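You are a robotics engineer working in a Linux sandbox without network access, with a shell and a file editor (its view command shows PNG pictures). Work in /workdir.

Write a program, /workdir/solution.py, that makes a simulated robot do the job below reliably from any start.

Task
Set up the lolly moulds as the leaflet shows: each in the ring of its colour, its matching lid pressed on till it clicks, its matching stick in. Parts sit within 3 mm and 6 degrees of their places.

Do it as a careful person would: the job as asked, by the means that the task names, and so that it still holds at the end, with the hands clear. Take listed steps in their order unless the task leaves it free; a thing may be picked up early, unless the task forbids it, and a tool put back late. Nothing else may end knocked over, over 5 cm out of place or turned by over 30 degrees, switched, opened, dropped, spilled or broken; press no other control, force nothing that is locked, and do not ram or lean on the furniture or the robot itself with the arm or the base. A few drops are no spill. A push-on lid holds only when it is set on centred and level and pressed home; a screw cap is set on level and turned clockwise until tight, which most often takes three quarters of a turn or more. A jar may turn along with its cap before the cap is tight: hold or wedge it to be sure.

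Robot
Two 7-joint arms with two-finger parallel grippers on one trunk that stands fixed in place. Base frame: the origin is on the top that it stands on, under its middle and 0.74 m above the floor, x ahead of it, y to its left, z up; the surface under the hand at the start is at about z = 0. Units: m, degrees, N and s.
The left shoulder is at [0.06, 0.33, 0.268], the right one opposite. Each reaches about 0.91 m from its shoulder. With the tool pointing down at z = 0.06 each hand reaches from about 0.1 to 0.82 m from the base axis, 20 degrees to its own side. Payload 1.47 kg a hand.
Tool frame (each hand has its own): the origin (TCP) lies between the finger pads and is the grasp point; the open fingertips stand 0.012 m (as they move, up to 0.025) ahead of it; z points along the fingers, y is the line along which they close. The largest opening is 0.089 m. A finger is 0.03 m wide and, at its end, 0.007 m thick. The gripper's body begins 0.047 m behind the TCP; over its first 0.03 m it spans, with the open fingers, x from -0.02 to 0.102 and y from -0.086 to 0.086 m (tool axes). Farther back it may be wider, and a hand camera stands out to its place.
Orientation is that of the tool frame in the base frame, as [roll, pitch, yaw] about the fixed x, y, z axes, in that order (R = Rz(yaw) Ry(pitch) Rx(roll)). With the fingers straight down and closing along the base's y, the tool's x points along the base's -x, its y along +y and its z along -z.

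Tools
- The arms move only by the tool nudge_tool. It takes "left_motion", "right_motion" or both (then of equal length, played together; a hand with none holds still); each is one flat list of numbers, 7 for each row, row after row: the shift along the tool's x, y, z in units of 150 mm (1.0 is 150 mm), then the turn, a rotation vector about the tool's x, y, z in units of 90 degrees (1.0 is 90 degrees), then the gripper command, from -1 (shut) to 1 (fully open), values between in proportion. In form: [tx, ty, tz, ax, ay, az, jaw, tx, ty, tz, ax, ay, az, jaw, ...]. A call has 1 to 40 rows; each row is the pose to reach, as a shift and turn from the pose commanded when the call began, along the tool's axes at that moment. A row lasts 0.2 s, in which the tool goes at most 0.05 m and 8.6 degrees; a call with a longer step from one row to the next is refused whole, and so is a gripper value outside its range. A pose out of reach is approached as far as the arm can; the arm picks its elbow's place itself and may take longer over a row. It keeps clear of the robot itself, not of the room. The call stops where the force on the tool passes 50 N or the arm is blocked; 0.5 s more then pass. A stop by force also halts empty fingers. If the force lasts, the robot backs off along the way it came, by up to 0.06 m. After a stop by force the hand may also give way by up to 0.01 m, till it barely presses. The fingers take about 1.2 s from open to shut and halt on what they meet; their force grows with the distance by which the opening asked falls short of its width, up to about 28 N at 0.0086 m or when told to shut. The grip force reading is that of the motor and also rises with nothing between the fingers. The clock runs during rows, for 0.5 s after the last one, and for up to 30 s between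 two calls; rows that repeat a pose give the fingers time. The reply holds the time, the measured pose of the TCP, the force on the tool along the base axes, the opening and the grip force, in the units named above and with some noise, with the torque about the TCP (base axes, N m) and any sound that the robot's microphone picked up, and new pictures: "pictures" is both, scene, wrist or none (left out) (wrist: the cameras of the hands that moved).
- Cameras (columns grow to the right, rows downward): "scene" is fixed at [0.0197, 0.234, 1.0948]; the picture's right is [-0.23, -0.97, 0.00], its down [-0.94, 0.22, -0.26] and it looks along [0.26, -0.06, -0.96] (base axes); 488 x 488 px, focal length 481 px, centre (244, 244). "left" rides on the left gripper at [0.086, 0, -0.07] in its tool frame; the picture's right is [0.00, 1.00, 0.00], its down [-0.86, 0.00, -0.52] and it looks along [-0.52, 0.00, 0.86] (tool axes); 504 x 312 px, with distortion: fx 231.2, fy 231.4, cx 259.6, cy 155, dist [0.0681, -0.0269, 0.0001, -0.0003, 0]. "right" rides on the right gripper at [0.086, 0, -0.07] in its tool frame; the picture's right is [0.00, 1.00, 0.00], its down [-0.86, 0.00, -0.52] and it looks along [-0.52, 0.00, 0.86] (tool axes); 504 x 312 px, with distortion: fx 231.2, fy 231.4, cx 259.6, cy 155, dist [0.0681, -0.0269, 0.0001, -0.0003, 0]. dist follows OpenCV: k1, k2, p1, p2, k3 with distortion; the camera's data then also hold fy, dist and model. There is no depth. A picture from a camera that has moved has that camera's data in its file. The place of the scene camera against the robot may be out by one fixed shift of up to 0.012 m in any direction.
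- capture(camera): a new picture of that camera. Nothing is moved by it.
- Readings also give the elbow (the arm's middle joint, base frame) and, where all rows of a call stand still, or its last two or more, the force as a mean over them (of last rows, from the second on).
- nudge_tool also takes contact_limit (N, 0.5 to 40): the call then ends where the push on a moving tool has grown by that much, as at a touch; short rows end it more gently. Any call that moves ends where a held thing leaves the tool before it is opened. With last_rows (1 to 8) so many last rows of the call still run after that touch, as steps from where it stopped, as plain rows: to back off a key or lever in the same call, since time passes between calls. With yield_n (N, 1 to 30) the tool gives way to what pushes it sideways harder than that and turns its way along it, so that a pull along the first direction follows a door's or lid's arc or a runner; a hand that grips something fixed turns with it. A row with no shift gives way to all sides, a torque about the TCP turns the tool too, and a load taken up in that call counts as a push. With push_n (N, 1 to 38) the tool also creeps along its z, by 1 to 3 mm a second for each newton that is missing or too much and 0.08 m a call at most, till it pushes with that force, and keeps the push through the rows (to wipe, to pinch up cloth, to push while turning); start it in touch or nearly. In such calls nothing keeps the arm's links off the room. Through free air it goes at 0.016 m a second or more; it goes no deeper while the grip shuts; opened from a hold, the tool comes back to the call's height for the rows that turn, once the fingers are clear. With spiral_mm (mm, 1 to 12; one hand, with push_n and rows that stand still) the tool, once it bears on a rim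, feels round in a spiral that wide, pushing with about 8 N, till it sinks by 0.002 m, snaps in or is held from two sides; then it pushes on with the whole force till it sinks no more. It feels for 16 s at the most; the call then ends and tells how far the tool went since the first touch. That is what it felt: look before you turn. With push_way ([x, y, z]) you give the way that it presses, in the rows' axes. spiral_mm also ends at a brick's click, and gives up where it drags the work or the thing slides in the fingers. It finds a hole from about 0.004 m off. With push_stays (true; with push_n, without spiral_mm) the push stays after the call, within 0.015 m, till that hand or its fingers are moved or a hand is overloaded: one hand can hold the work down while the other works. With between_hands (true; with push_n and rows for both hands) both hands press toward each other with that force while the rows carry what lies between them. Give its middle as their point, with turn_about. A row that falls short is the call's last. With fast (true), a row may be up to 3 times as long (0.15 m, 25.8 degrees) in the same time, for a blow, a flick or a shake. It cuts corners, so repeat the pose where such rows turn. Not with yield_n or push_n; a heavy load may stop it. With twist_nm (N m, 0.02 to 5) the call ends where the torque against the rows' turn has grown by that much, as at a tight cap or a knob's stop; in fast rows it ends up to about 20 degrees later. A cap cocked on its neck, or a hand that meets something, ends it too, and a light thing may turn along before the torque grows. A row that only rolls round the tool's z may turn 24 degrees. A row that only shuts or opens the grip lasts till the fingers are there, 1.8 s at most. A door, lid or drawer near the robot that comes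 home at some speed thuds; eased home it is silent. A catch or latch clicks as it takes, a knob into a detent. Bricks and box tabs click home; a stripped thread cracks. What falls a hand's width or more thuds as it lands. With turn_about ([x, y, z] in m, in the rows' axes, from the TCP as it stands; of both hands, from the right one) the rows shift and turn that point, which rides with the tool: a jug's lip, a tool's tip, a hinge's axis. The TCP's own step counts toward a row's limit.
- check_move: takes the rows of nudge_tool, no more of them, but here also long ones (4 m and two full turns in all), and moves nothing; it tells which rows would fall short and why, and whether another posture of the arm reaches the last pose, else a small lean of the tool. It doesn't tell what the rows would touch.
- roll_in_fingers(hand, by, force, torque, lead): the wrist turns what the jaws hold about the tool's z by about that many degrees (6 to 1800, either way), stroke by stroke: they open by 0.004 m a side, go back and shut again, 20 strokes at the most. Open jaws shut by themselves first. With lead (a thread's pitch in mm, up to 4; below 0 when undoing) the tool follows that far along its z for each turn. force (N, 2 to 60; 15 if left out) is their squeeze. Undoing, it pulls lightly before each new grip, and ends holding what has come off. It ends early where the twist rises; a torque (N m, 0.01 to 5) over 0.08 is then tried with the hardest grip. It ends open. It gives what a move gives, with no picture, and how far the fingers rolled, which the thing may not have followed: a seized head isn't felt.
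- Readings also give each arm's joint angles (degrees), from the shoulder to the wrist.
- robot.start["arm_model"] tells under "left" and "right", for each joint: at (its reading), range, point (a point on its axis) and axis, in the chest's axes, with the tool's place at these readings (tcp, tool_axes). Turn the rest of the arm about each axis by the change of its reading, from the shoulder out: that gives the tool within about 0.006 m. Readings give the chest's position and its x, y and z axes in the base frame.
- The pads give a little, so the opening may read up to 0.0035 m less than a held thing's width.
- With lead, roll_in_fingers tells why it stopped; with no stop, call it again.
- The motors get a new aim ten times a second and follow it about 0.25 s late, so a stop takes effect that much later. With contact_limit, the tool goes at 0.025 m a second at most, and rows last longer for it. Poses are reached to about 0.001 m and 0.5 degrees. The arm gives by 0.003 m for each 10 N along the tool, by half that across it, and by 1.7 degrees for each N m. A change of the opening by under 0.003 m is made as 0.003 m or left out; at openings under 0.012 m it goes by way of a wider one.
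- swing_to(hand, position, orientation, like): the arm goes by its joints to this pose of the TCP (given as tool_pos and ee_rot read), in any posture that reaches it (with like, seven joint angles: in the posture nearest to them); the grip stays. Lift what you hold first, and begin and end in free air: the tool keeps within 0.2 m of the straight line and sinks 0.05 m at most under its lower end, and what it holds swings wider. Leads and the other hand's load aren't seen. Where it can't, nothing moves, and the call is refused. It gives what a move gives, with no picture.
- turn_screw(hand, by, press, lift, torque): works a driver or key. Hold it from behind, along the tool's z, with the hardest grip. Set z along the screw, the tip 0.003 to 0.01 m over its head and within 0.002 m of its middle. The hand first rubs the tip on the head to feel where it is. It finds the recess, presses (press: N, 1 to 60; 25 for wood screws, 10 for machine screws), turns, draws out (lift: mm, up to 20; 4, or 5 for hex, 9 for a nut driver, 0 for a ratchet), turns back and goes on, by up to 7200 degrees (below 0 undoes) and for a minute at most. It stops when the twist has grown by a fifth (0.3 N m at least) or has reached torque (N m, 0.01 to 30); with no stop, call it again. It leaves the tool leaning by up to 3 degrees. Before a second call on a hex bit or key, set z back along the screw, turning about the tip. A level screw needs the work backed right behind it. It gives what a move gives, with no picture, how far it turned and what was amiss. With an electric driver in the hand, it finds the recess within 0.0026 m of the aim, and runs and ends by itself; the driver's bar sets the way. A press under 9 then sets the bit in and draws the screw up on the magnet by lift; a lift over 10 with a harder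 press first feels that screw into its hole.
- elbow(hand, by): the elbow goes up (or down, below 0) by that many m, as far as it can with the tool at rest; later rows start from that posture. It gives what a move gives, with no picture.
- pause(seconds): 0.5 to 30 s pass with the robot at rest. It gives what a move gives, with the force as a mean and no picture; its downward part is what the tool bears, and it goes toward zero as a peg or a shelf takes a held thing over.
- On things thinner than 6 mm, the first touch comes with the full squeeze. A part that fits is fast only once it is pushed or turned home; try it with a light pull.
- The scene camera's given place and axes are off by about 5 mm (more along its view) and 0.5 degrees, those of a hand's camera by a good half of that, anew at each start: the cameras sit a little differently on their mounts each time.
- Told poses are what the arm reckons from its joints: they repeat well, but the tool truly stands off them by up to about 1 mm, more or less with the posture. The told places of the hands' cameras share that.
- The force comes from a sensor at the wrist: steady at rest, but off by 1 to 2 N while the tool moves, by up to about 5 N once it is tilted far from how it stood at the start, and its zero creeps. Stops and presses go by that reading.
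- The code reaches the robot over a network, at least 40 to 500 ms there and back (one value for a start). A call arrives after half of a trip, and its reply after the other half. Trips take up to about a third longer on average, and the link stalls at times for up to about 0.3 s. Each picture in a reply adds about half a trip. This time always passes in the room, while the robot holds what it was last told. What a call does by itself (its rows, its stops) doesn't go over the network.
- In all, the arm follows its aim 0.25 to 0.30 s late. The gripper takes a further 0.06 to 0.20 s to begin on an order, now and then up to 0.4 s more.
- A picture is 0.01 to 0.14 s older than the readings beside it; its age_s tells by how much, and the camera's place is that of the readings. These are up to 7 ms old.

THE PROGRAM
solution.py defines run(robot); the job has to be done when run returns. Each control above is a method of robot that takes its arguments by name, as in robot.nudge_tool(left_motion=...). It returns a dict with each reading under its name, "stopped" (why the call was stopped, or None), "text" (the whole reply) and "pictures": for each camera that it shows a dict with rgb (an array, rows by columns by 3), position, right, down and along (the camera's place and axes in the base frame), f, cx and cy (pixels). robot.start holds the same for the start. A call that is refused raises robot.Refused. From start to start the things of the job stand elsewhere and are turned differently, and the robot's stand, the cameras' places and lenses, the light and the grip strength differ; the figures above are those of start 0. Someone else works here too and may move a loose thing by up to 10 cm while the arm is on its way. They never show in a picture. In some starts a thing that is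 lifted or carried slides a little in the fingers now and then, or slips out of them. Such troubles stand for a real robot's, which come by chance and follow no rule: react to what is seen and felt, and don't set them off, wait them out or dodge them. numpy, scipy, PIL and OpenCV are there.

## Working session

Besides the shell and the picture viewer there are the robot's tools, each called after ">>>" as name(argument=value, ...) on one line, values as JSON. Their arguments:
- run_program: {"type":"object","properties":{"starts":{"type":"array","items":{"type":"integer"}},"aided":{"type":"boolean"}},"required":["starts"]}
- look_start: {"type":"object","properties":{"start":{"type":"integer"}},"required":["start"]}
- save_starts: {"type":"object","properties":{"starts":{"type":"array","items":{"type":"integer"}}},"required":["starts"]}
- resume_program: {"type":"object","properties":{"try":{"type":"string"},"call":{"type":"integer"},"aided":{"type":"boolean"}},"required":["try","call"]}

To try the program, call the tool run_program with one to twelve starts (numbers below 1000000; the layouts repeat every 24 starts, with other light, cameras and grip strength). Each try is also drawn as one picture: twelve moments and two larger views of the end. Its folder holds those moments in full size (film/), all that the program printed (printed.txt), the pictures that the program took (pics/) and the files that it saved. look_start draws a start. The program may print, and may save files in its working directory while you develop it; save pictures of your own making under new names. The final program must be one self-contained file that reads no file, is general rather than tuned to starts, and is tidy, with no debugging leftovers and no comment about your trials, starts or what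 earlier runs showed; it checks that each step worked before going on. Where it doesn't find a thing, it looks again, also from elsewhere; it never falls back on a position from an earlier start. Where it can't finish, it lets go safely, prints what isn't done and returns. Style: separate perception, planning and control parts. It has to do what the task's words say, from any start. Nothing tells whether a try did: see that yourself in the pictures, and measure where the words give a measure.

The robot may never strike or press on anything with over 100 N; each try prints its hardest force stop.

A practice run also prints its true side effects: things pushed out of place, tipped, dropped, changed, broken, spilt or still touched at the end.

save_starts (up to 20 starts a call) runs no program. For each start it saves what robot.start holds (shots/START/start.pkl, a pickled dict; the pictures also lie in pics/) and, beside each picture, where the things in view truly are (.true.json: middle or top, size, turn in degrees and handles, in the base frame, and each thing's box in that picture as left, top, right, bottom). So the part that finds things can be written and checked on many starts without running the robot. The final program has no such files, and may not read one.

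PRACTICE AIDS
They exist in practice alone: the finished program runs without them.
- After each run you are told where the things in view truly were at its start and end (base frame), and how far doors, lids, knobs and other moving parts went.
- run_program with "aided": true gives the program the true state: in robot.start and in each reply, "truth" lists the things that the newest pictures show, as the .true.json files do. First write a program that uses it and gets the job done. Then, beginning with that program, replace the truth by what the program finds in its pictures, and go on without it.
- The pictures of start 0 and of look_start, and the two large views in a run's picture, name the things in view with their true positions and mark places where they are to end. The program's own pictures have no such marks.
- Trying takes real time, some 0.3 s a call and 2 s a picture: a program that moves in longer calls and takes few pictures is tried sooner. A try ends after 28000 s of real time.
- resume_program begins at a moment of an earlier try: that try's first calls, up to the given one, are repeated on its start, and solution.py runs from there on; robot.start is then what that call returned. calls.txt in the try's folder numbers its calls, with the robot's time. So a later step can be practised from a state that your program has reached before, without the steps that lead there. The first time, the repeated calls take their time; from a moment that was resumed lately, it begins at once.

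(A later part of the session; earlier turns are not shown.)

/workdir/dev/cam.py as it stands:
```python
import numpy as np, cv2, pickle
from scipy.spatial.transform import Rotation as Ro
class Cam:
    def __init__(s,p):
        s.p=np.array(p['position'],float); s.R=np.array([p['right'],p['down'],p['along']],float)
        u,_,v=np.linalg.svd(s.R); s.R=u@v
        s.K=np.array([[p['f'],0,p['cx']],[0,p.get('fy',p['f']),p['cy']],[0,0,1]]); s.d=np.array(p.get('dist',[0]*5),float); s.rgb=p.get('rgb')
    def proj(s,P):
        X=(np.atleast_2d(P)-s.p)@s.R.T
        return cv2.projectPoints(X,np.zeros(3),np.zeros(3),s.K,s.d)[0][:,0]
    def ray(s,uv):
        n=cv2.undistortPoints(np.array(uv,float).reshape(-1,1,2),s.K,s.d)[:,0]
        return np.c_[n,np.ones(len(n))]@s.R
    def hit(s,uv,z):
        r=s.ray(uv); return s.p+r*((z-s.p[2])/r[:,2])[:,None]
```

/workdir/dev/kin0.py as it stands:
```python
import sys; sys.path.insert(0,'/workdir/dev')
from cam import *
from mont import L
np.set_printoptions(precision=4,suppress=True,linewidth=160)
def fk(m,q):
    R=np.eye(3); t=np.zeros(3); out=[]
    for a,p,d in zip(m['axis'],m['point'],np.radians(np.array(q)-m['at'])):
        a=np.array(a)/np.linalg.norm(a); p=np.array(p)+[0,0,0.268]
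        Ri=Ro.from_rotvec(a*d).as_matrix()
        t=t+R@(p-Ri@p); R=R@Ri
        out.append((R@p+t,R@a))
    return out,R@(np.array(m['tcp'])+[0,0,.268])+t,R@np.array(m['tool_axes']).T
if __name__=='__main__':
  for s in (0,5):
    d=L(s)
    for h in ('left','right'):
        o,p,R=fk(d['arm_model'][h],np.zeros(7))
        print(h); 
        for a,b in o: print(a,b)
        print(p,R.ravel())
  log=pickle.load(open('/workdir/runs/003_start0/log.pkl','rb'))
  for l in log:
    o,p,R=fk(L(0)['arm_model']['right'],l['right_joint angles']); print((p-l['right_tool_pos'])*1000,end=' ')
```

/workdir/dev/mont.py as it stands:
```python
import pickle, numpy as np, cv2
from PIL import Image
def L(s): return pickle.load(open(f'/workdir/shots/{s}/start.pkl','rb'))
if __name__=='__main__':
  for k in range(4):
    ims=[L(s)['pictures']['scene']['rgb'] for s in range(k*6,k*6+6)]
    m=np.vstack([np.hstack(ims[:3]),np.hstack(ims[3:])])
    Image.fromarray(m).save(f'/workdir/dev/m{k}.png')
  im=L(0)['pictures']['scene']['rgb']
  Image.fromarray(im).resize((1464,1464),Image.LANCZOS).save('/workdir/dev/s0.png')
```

View /workdir/dev/g.png

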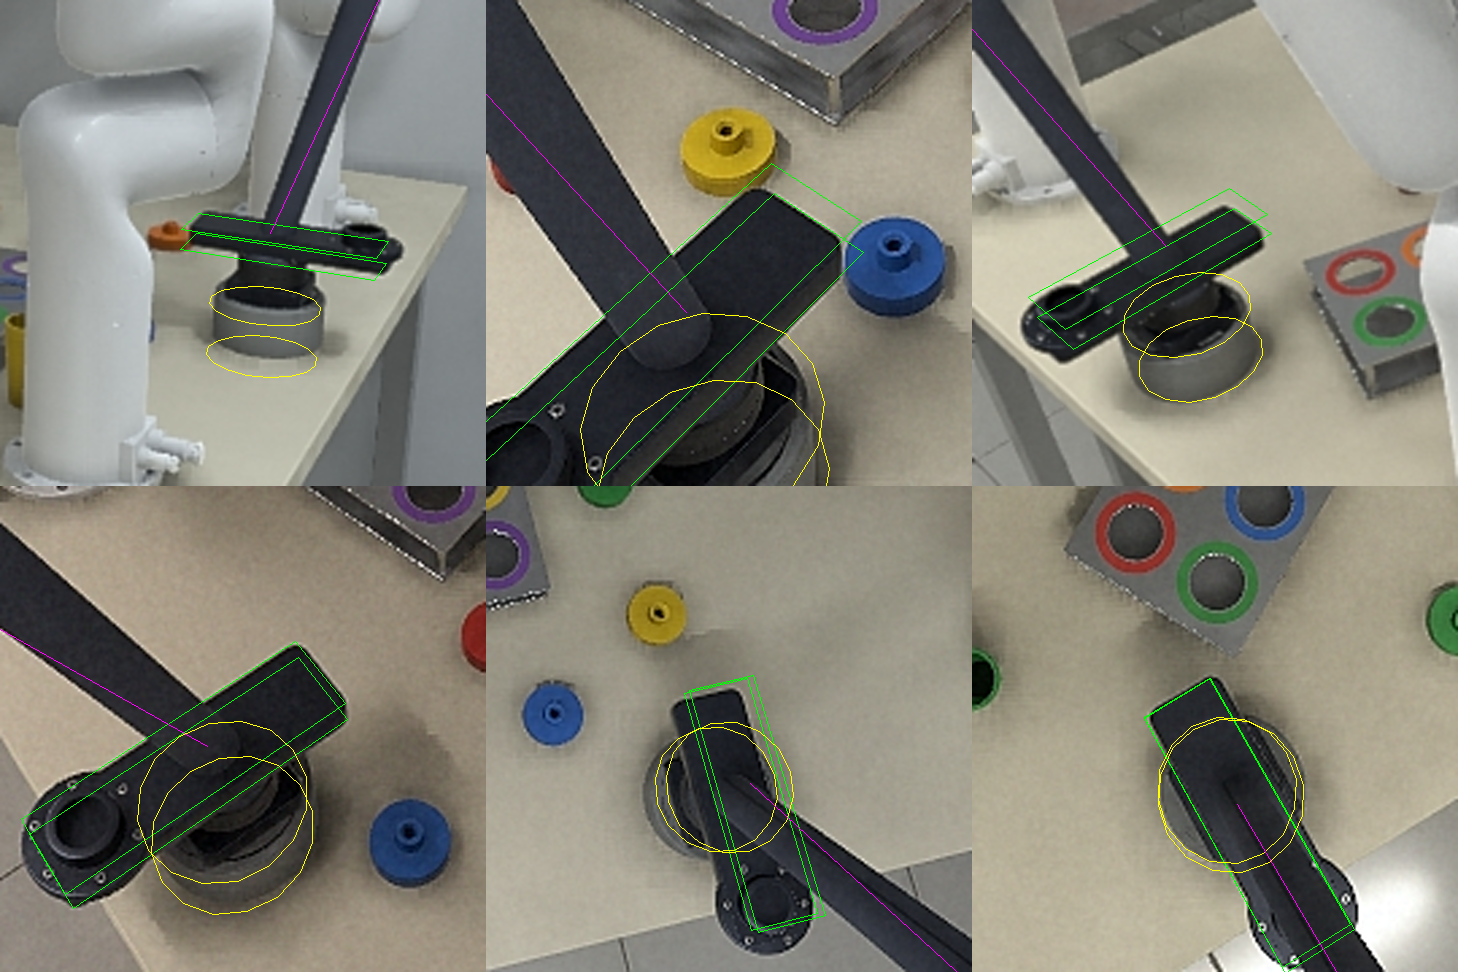

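```bash
cd /workdir; cat > dev/caps.py <<'E'
import sys; sys.path.insert(0,'/workdir/dev')
from kin0 import *
from PIL import Image
CAPS=[(0,(0,0,0.02),(0,0,0.2),0.048),(1,(0,-0.005,0.268),(0,0.05,0.268),0.052),
(2,(0,0.085,0.268),(0,0.085,0.33),0.048),(2,(0,0.085,0.33),(0,0,0.40),0.046),(2,(0,0,0.40),(0,0,0.47),0.046),
(3,(0,0,0.47),(0.0525,0,0.561),0.046),(3,(0.0525,0.0,0.561),(0.0525,-0.04,0.561),0.048),
(4,(0.0525,-0.08,0.561),(0.0,-0.075,0.61),0.045),(4,(0,-0.075,0.61),(-0.025,0,0.67),0.043),(4,(-0.025,0,0.67),(-0.025,0,0.76),0.043),
(5,(-0.025,0,0.76),(-0.025,0.065,0.83),0.035),(5,(-0.025,0.065,0.83),(-0.025,0.065,0.9036),0.035),
(6,(-0.025,-0.01,0.9036),(-0.101,0,0.9036),0.043),(6,(-0.101,0,0.9036),(-0.101,0,0.98),0.042),
(7,(-0.101,0.015,1.0),(-0.101,0.015,1.07),0.04),(7,(-0.101,-0.015,1.0),(-0.101,-0.015,1.07),0.04),(7,(-0.187,0,1.08),(-0.187,0,1.081),0.022)]
def frames(h,q):
    sg=-1 if h=='left' else 1
    pts=[(0,0,.268),(0,0,.268),(0,0,.561),(.0525,0,.561),(-.025,0,.9036),(-.025,0,.9036),(-.101,0,1.0005)]
    ax=[(0,0,sg),(0,1,0)]*3+[(0,0,sg)]
    R=np.eye(3); t=np.array([0.06,-0.33*sg,0]); F=[(R,t)]
    for a,p,d in zip(ax,pts,np.radians(q)):
        Ri=Ro.from_rotvec(np.array(a)*d).as_matrix(); p=np.array(p); t=t+R@(p-Ri@p); R=R@Ri; F.append((R,t))
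    return F
ims=[]
for s in map(int,sys.argv[1:]):
    d=L(s); c=Cam(d['pictures']['scene']); k=1.5
    im=cv2.resize(c.rgb,None,fx=k,fy=k,interpolation=cv2.INTER_CUBIC)
    for h,col in (('left',(255,0,0)),('right',(0,0,255))):
        F=frames(h,d[h+'_joint angles'])
        for l,a,b,r in CAPS:
            R,t=F[l]; rs=np.random.randn(400,3); rs*=r/np.linalg.norm(rs,axis=1)[:,None]
            P=np.vstack([R@a+t+rs,R@b+t+rs])
            if ((P-c.p)@c.R[2]).min()<0.1: continue
            cv2.polylines(im,[cv2.convexHull((c.proj(P)*k).astype(np.int32))],True,col,1)
    ims.append(im)
Image.fromarray(np.vstack([np.hstack(ims[:2]),np.hstack(ims[2:])])).save('/workdir/dev/g.png')
E
python3 dev/caps.py 3 13 8 12
```

```text
(no output)
```

View /workdir/dev/g.png

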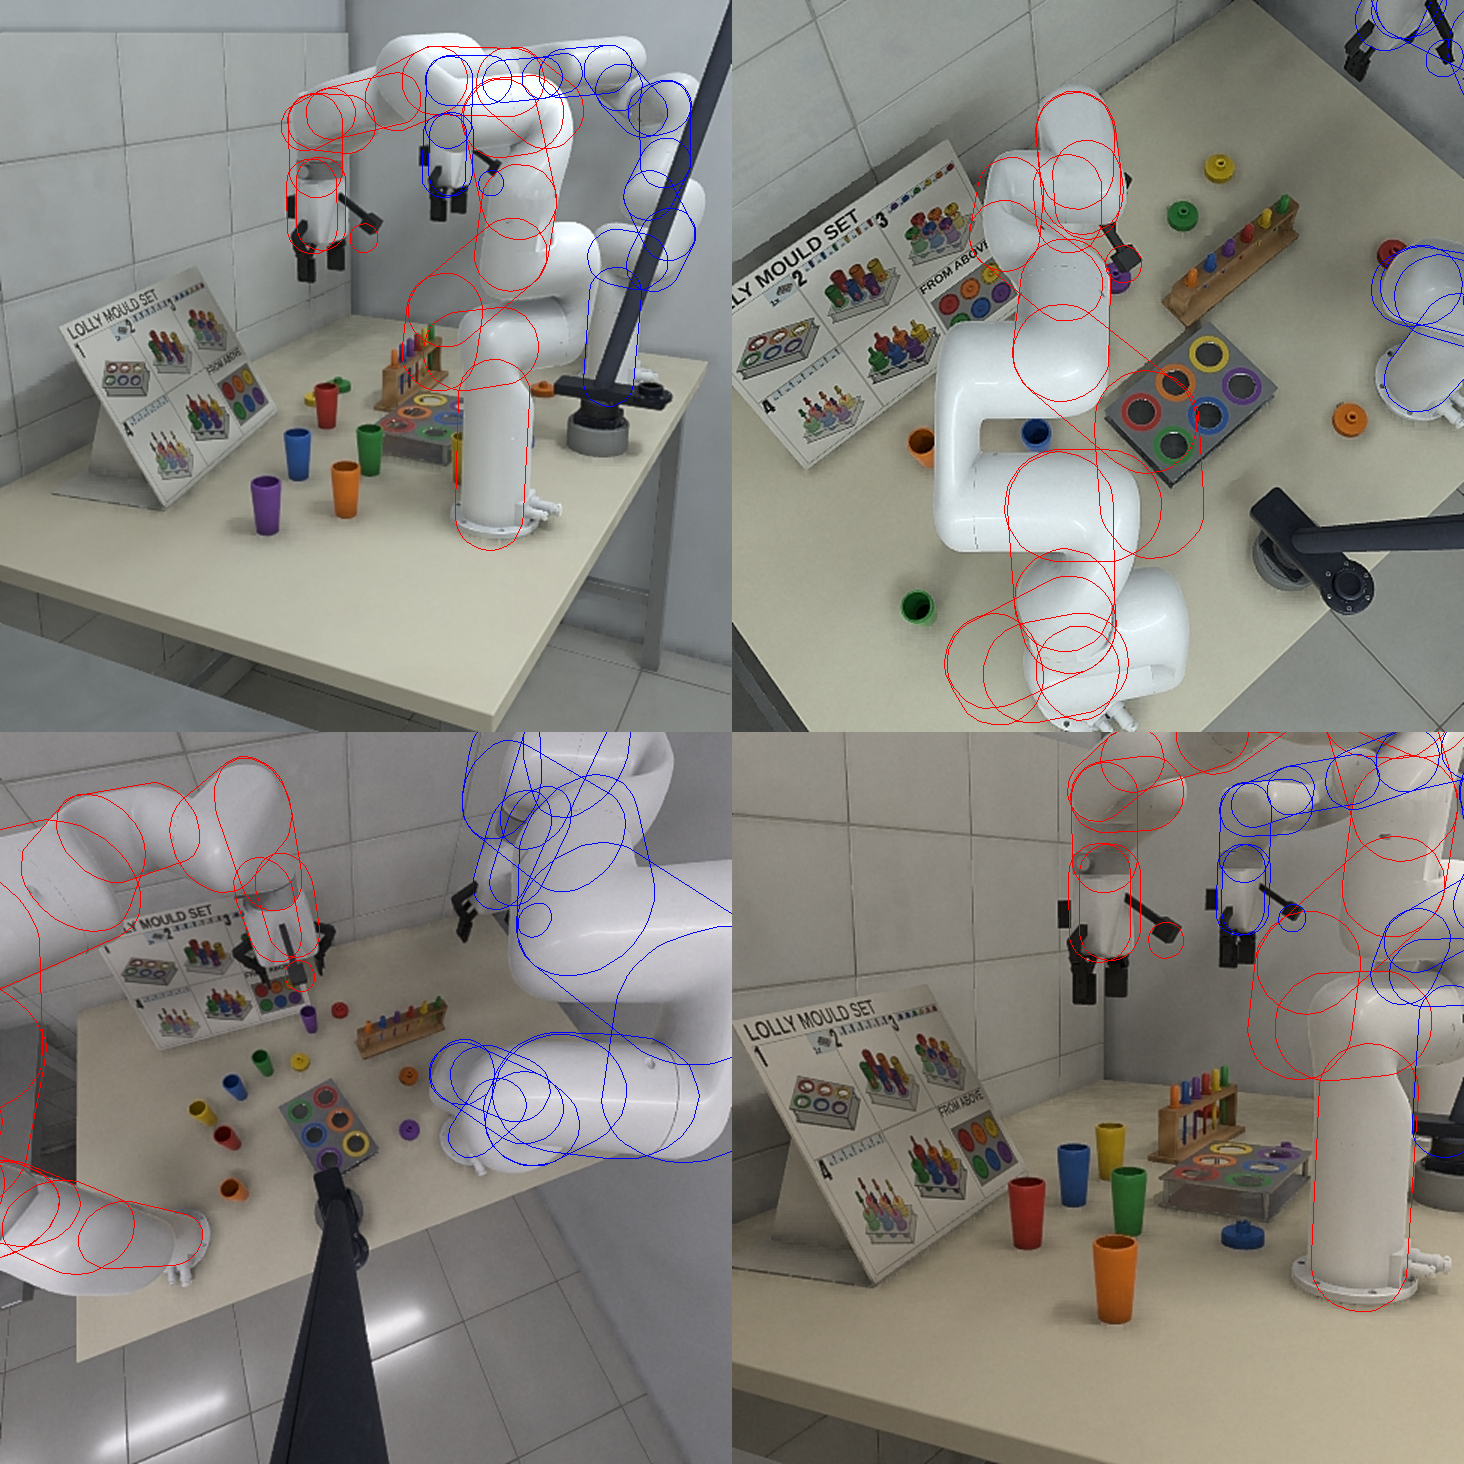

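```bash
cd /workdir; python3 - <<'E'
s=open('dev/caps.py').read()
s=s.replace("P=np.vstack([R@a+t+rs,R@b+t+rs])","mm=np.array([1,-1 if h=='left' else 1,1]); P=np.vstack([R@(a*mm)+t+rs,R@(b*mm)+t+rs])")
a=s.index('CAPS=['); b=s.index('def frames')
s=s[:a]+'''CAPS=[(0,(0,0,0.02),(0,0,0.2),0.048),(1,(0,-0.0,0.268),(0,0.06,0.268),0.052),
(2,(0,0.095,0.265),(0,0.095,0.37),0.05),(2,(0,0.095,0.38),(0,0,0.39),0.05),(2,(0,0,0.39),(0,0,0.47),0.048),
(3,(0,0,0.47),(0.0525,0,0.561),0.046),(3,(0.0525,0.0,0.561),(0.0525,-0.04,0.561),0.048),
(4,(0.0525,-0.085,0.561),(-0.02,-0.085,0.64),0.047),(4,(-0.025,-0.085,0.645),(-0.025,0,0.655),0.045),(4,(-0.025,0,0.655),(-0.025,0,0.76),0.043),
(5,(-0.025,0,0.76),(-0.025,0.065,0.83),0.035),(5,(-0.025,0.065,0.83),(-0.025,0.065,0.9036),0.035),
(6,(-0.025,-0.01,0.9036),(-0.101,0,0.9036),0.043),(6,(-0.101,0,0.9036),(-0.101,0,0.98),0.042),
(7,(-0.101,0.015,1.0),(-0.101,0.015,1.07),0.038),(7,(-0.101,-0.015,1.0),(-0.101,-0.015,1.07),0.038),(7,(-0.187,0,1.075),(-0.187,0,1.076),0.022)]
'''+s[b:]
open('dev/caps.py','w').write(s)
E
python3 dev/caps.py 3 13 17 9
```

```text
(no output)
```

View /workdir/dev/g.png

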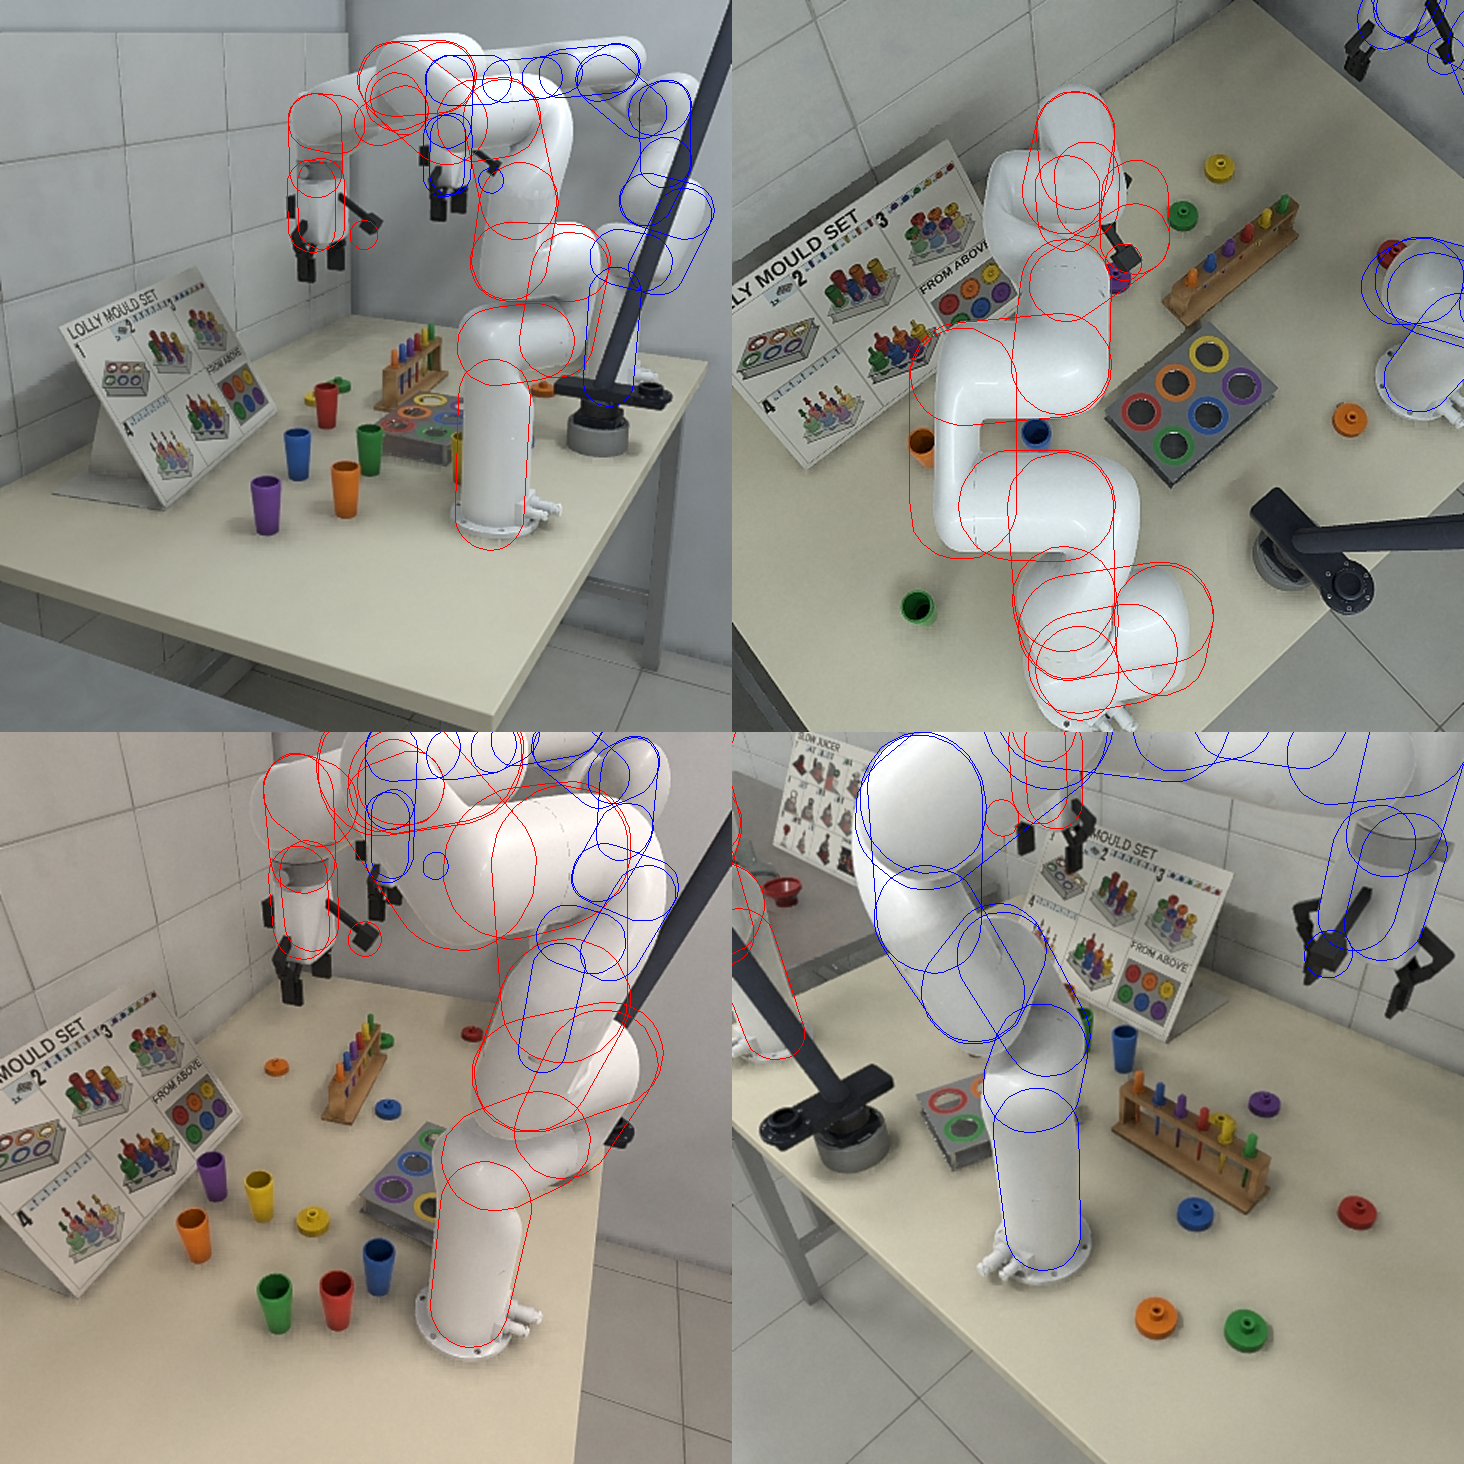

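```bash
cd /workdir; python3 - <<'E'
import sys,json; sys.path.insert(0,'/workdir/dev')
from cam import *
from mont import L
from PIL import Image
import collections
st=collections.defaultdict(list); ims=[]
for s in range(24):
    d=L(s)
    for h in ('left','right'):
        rgb=d['pictures'][h]['rgb']; 
        if h=='right' and s<12 or h=='left' and s in(3,4,5,6): ims.append(cv2.resize(rgb,None,fx=.72,fy=.72,interpolation=cv2.INTER_AREA))
        hsv=cv2.cvtColor(cv2.GaussianBlur(rgb,(0,0),.7).astype(np.float32)/255,cv2.COLOR_RGB2HSV)
        m=(hsv[...,1]<.3)&(hsv[...,2]>.35); m[180:]=0
        st['table'].append(list(np.median(rgb[m],0))+[np.median(hsv[m][:,0]),np.median(hsv[m][:,1])])
        for t in json.load(open(f'shots/{s}/pics/000_{h}.true.json'))['things']:
            c=t['name'].split()[0]
            if c in('lolly','stick') or 'stick' in t['name']: continue
            u=Cam(d['pictures'][h]).proj(t['centre'])[0].astype(int)
            if not(5<u[0]<498 and 5<u[1]<180): continue
            p=hsv[u[1]-3:u[1]+4,u[0]-3:u[0]+4].reshape(-1,3).copy(); p[p[:,0]>330,0]-=360
            st[c].append(np.median(p,0))
np.set_printoptions(precision=2,suppress=True)
for k,v in st.items(): print(k,len(v),*np.percentile(v,[0,10,50,90,100],axis=0).T)
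Image.fromarray(np.vstack([np.hstack(ims[i*4:i*4+4]) for i in range(4)])).save('dev/g.png')
E
```

```text
table 48 [115.  128.7 154.  170.6 199. ] [114.  128.  146.5 165.6 190. ] [101.  114.1 132.  153.  175. ] [ 26.54  36.25  45.    60.   156.  ] [0.06 0.07 0.14 0.2  0.28]
yellow 37 [34.29 36.92 47.55 49.88 54.17] [0.12 0.77 0.86 0.97 1.  ] [0.06 0.09 0.52 0.64 0.68]
red 27 [  0.     0.     4.69  53.57 210.  ] [0.04 0.13 0.73 0.8  1.  ] [0.04 0.09 0.42 0.55 0.69]
green 16 [ 43.64  50.67 120.   125.02 134.72] [0.14 0.32 0.55 0.83 0.89] [0.04 0.04 0.34 0.52 0.67]
orange 29 [  4.92  22.21  25.33  38.7  219.62] [0.06 0.18 0.81 0.92 0.95] [0.09 0.32 0.52 0.68 0.82]
blue 15 [ 41.38  48.47 217.61 225.69 228.75] [0.08 0.12 0.67 0.88 0.94] [0.02 0.06 0.39 0.59 0.71]
purple 11 [ 30.    46.67 272.   282.16 284.  ] [0.09 0.45 0.49 0.8  0.82] [0.05 0.09 0.35 0.5  0.64]
```

View /workdir/dev/g.png

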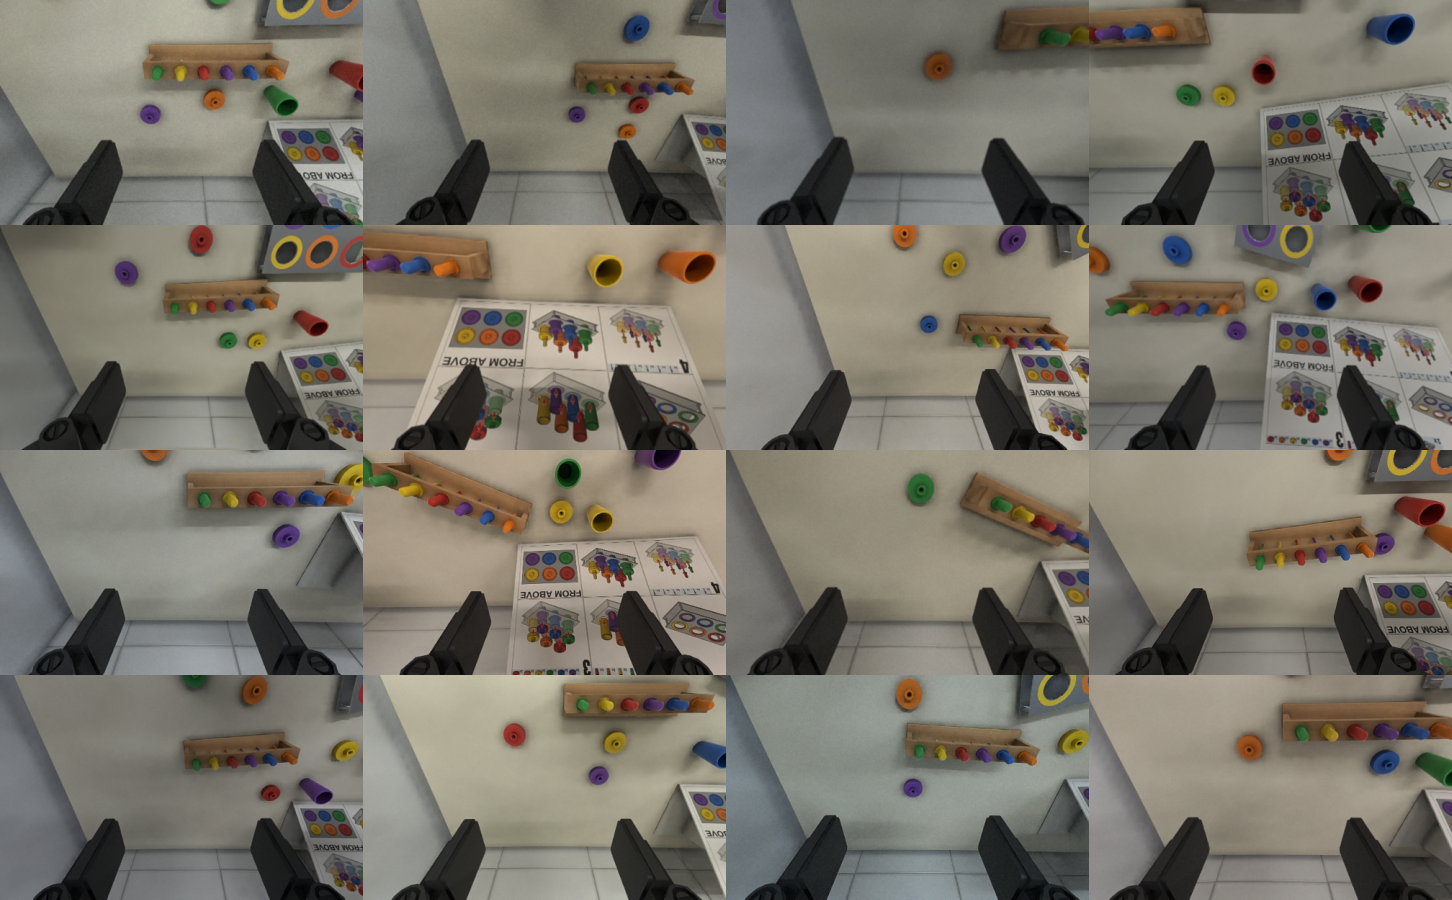

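```bash
mkdir -p /workdir/src; cd /workdir; cat > dev/meas.py <<'E'
import sys; sys.path.insert(0,'/workdir/dev')
from cam import *
from scipy.optimize import least_squares
from scipy.ndimage import map_coordinates
from PIL import Image
log=pickle.load(open('/workdir/runs/003_start0/log.pkl','rb'))
LP=[l for l in log if l['pictures']]
def cam(i,x):
    l=LP[i]; c=Cam(l['pictures']['right']); Rt=Ro.from_euler('xyz',l['right_ee_rot'],degrees=True).as_matrix()
    c.p=c.p+Rt@x[:3]; c.R=c.R@Ro.from_rotvec(Rt@x[3:6]).as_matrix().T
    return c
A=np.linspace(0,2*np.pi,72,endpoint=False); CS=np.c_[np.cos(A),np.sin(A),0*A]
def edges(c,ctr,r,w,sign=1):
    rgb=c.rgb.astype(float); ch=rgb.max(2)-rgb.min(2)
    u=c.proj(ctr+r*CS); n=c.proj(ctr+(r+.0005)*CS)-u; t=np.roll(u,1,0)-np.roll(u,-1,0); t/=np.linalg.norm(t,axis=1)[:,None]
    nn=np.c_[t[:,1],-t[:,0]]; nn*=np.sign((nn*n).sum(1))[:,None]
    ts=np.arange(-w,w+.01,.25); S=u[:,None]+nn[:,None]*ts[None,:,None]
    v=map_coordinates(cv2.GaussianBlur(ch,(0,0),.7),[S[...,1],S[...,0]],order=1); g=-sign*np.gradient(v,axis=1)
    gg=np.maximum(g-.5*g.max(1)[:,None],0); off=(gg*ts).sum(1)/(gg.sum(1)+1e-9)
    ok=(g.max(1)>2.5)&(u[:,1]<190)|((g.max(1)>2.5)&(abs(u[:,0]-260)<80))
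    return ok,u+nn*off[:,None],nn
G=[(i,j) for i in(-.5,.5) for j in (-1,0,1)]
def ctr(x,g): 
    a=x[8]; return np.array([x[6]+np.cos(a)*g[0]*x[9]-np.sin(a)*g[1]*x[10],x[7]+np.sin(a)*g[0]*x[9]+np.cos(a)*g[1]*x[10],.041])
x=np.array([0,0,0,0,0,0,.26,.19,0,.068,.068,.029,.02,0])
for w in (7,4,2.5,2.5):
    E=[(i,g,k,edges(cam(i,x),ctr(x,g),x[11+k],w,1-2*k)) for i in (8,9,10) for g in G for k in (0,1)]
    def res(x): return np.concatenate([(((cam(i,x).proj(ctr(x,g)+x[11+k]*CS)-u)*n).sum(1)+x[13])[ok] for i,g,k,(ok,u,n) in E]+[(x[6:8]-[.26,.19])/.0001])
    r=least_squares(res,x,loss='cauchy',f_scale=.3,x_scale=1e-3); x=r.x
    print(np.round(x*1000,2),np.median(abs(r.fun)))
np.save('/workdir/dev/x003.npy',x)
def draw(i,c0,prof,box,k=6):
    c=cam(i,x); x0,y0=box; im=cv2.resize(c.rgb[y0:y0+120,x0:x0+120],None,fx=k,fy=k,interpolation=cv2.INTER_CUBIC)
    for z,r in prof:
        for u in (c.proj(np.array([*c0,z*1e-3])+r*1e-3*CS[::2])-[x0,y0]+.5)*k: cv2.circle(im,tuple(np.round(u).astype(int)),1,(0,255,255),-1)
    return im
lid=[(0,24),(14,24),(14,8),(24,8),(24,5)]
mo=[(0,15),(75,21),(75,18.5)]
stk=[(14,.5),(19,2.5),(80,10),(83,10),(83,7),(110,7),(113,4)]
ims=[draw(1,(.263,-.275),lid,(200,160)),draw(12,(.416,.270),mo,(200,110)),draw(6,(.395,-.057),stk,(195,100)),draw(7,(.395,-.057),stk,(195,180))]
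Image.fromarray(np.vstack([np.hstack(ims[:2]),np.hstack(ims[2:])])).save('/workdir/dev/g.png')
E
python3 dev/meas.py
```

```text
[ -4.98 -45.09   1.31  -5.22   1.66  -1.07 259.76 148.07   6.76  68.09
  68.17  28.68  20.63 101.18] 0.17233256016411996
[  -4.76 -105.33    1.8    -5.08    1.1    -2.62  259.38   88.06    8.84
   68.14   68.2    29.04   21.09 -102.11] 0.11423034004495022
[  -4.79 -100.16    1.76   -5.07    1.33   -2.6   259.36   93.23    8.84
   68.13   68.2    29.04   21.09 -103.75] 0.1139094838213374
[  -4.79  -99.98    1.76   -5.07    1.33   -2.6   259.36   93.41    8.84
   68.13   68.2    29.04   21.09 -103.8 ] 0.11368386953137252
```

View /workdir/dev/g.png

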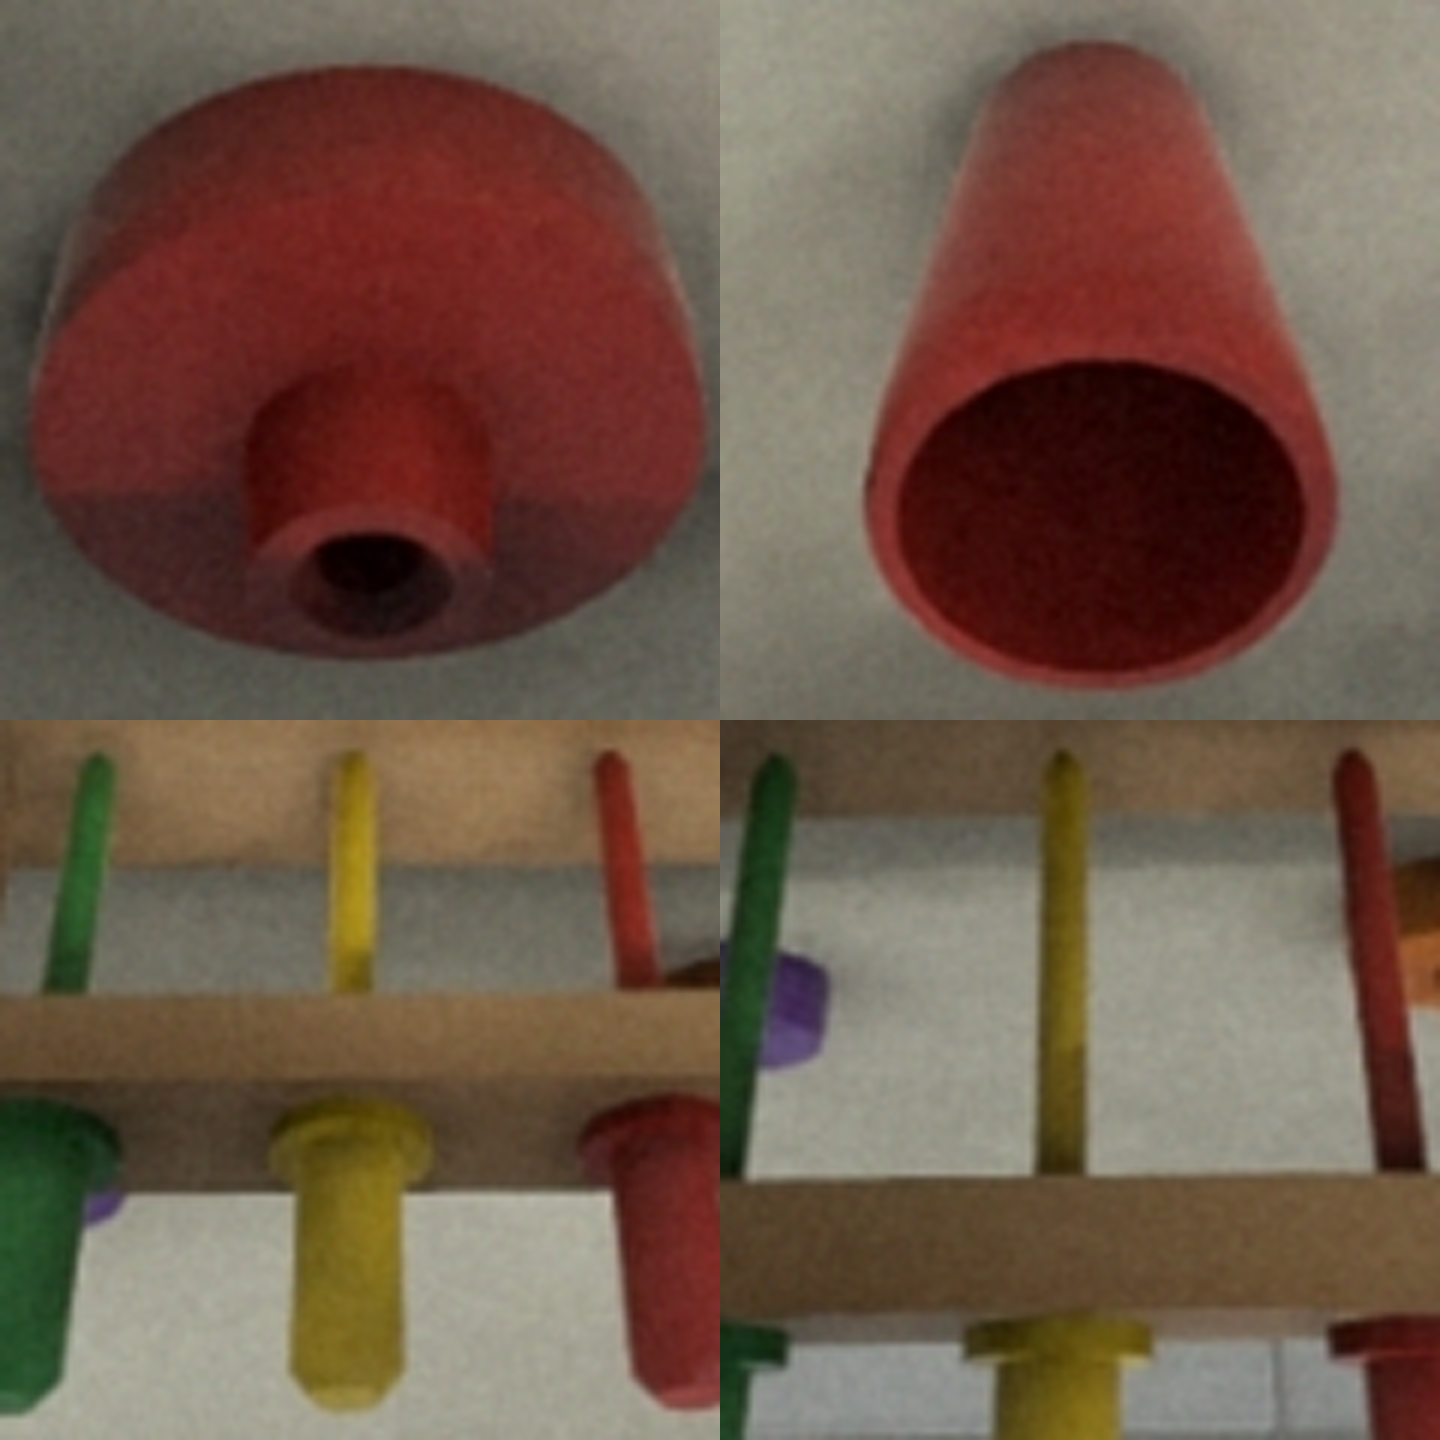

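```bash
cd /workdir; sed -i 's|\[(x\[6:8\]-\[.26,.19\])/.0001\]|[(x[6:8]-[.26,.19])/.001]*40|; s/k=6)/k=4)/' dev/meas.py; python3 dev/meas.py
```

```text
[ -5.25  -3.05   0.96  -4.91   2.8   -0.56 259.91 190.     6.44  68.1
  68.21  28.76  20.71  17.64] 0.16928759500875912
[  -5.12   -3.32    1.32   -4.96    5.47   -2.14  258.91  190.      8.46
   67.98   68.16   29.1    21.17 -235.03] 0.11644763700121294
[  -5.12   -3.31    1.32   -4.95    5.47   -2.12  258.92  190.      8.44
   67.98   68.16   29.11   21.17 -238.76] 0.1144683540336863
[  -5.12   -3.31    1.32   -4.95    5.47   -2.12  258.92  190.      8.45
   67.98   68.16   29.11   21.17 -238.87] 0.11436658089262597
```

View /workdir/dev/g.png

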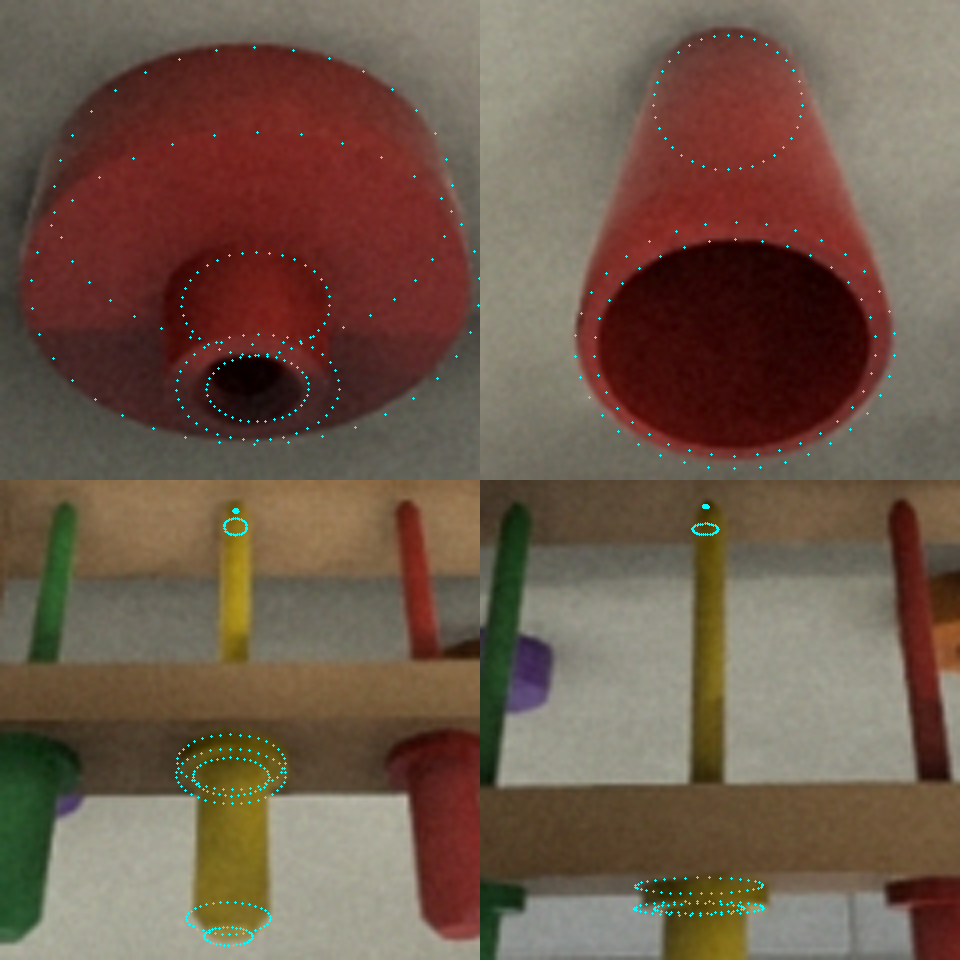

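```bash
cd /workdir; cat > solution.py <<'E'
import numpy as np, pickle, time
from scipy.spatial.transform import Rotation as Ro
def Rd(yaw=0, tilt=0):
    return Ro.from_euler('z',yaw,degrees=True).as_matrix()@np.diag([-1.,1,-1])@Ro.from_euler('y',tilt,degrees=True).as_matrix()
KEYS=None
class B:
    def __init__(s,r): s.r=r; s.last=r.start; s.log=[]
    def pose(s,h): return np.array(s.last[h+'_tool_pos']), Ro.from_euler('xyz',s.last[h+'_ee_rot'],degrees=True).as_matrix()
    def rep(s,h,tag):
        l=s.last; s.log.append(l)
        ex={k:v for k,v in l.items() if not k.startswith(('left_','right_','chest','time','text','pictures','truth','stopped'))}
        print(tag,l[h+'_tool_pos'],l[h+'_ee_rot'],'F',l[h+'_ft_force'],'w',l[h+'_gripper_width'],l[h+'_finger_force'],'t',l['time'],l['stopped'],ex)
    def go(s,h,p,R,w=0.089,pic=None,hold=1,step=0.04,**k):
        jaw=float(np.clip(w/0.0445-1,-1,1))
        p0,R0=s.pose(h); d=R0.T@(np.array(p)-p0); rv=Ro.from_matrix(R0.T@R).as_rotvec(degrees=True)
        n=int(max(np.linalg.norm(d)/step,np.linalg.norm(rv)/8))+1
        rows=[]
        for i in range(1,n+1): rows+=list(d*i/n/0.15)+list(rv*i/n/90)+[jaw]
        rows+=rows[-7:]*hold
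        a={h+'_motion':[float(x) for x in rows]}
        if pic: a['pictures']='wrist'
        s.last=s.r.nudge_tool(**a,**k); s.rep(h,str(np.round(p,4))+str(k))
    def still(s,h,w,n=1,pic=None,**k):
        a={h+'_motion':[0,0,0,0,0,0,float(np.clip(w/0.0445-1,-1,1))]*n}
        if pic: a['pictures']='wrist'
        s.last=s.r.nudge_tool(**a,**k); s.rep(h,'still %s %s'%(w,k))
    def swing(s,h,p,R,like):
        s.last=s.r.swing_to(hand=h,position=list(p),orientation=[float(x) for x in Ro.from_matrix(R).as_euler('xyz',degrees=True)],like=like); s.rep(h,'swing'); print(like,s.last[h+'_joint angles'])
    def tr(s,name):
        print('   TRUTH',[(t['name'],t['centre'],t['tilt'],t['foot_top_z']) for t in s.last.get('truth',[]) if name in t['name'] or 'stand' in t['name']])
def run(robot):
    b=B(robot); h='left'
    b.swing('right',[0.35,-0.28,0.6],Rd(),[10,-20,0,80,0,110,-170])
    b.swing(h,[0.35,0.55,0.15],Rd(),[-35,-10,0,130,0,60,145])
    for w in (0.089,0.042,0.016):
        b.go(h,[0.35,0.55,0.04],Rd(),w,hold=6)
        b.go(h,[0.35,0.55,0.0],Rd(),w,contact_limit=4)
    b.go(h,[0.35,0.55,0.15],Rd(),0.06)
    b.go(h,[0.458,0.464,0.15],Rd(),0.06,pic=1)
    b.go(h,[0.458,0.464,0.08],Rd(),0.06,pic=1)
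    b.still(h,0)
    b.go(h,[0.458,0.464,0.18],Rd(),0,pic=1); b.tr('orange')
    b.go(h,[0.294,0.19,0.18],Rd(),0)
    b.go(h,[0.294,0.19,0.14],Rd(),0,pic=1); b.tr('orange')
    b.go(h,[0.294,0.19,0.075],Rd(),0,contact_limit=4,pic=1); b.tr('orange')
    b.still(h,0.056)
    b.go(h,[0.294,0.19,0.16],Rd(),0.056,pic=1); b.tr('orange')
    b.go(h,[0.486,0.018,0.16],Rd(),0.034)
    b.go(h,[0.486,0.018,0.16],Rd(-80),0.034,pic=1)
    b.go(h,[0.486,0.018,0.06],Rd(-80),0.034,pic=1)
    b.go(h,[0.486,0.018,0.02],Rd(-80),0.034,contact_limit=3)
    p=b.pose(h)[0]
    b.go(h,p+[0,0,0.002],Rd(-80),0.034)
    b.still(h,0)
    b.go(h,[0.486,0.018,0.18],Rd(-80),0,pic=1); b.tr('orange')
    b.go(h,[0.294,0.19,0.18],Rd(0),0)
    b.go(h,[0.294,0.19,0.135],Rd(0),0,pic=1); b.tr('orange')
    b.go(h,[0.294,0.19,0.125],Rd(0),0)
    b.go(h,[0.294,0.19,0.09],Rd(0),0,contact_limit=4,pic=1); b.tr('orange')
    for f in (10,18,26,34):
        b.still(h,0,4,push_n=f)
    b.still(h,0.034,pic=1); b.tr('orange')
    b.go(h,[0.294,0.19,0.18],Rd(0),0.034,pic=1); b.tr('orange')
    b.go(h,[0.395,0.095,0.18],Rd(-90),0.03)
    b.go(h,[0.395,0.095,0.15],Rd(-90),0.03,pic=1)
    b.go(h,[0.395,0.095,0.111],Rd(-90),0.03,pic=1)
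    b.still(h,0)
    b.go(h,[0.395,0.095,0.22],Rd(-90),0,pic=1); b.tr('orange')
    b.go(h,[0.294,0.19,0.22],Rd(0),0)
    b.go(h,[0.294,0.19,0.21],Rd(0),0,pic=1); b.tr('orange')
    b.go(h,[0.294,0.19,0.12],Rd(0),0,contact_limit=4,pic=1); b.tr('orange')
    b.still(h,0,4,push_n=8,spiral_mm=4,pic=1); b.tr('orange'); print(b.last['text'])
    b.still(h,0.03)
    b.go(h,[0.294,0.19,0.22],Rd(0),0.03,pic=1); b.tr('orange')
    pickle.dump(b.log,open('log.pkl','wb'))
E
```

```text
(no output)
```

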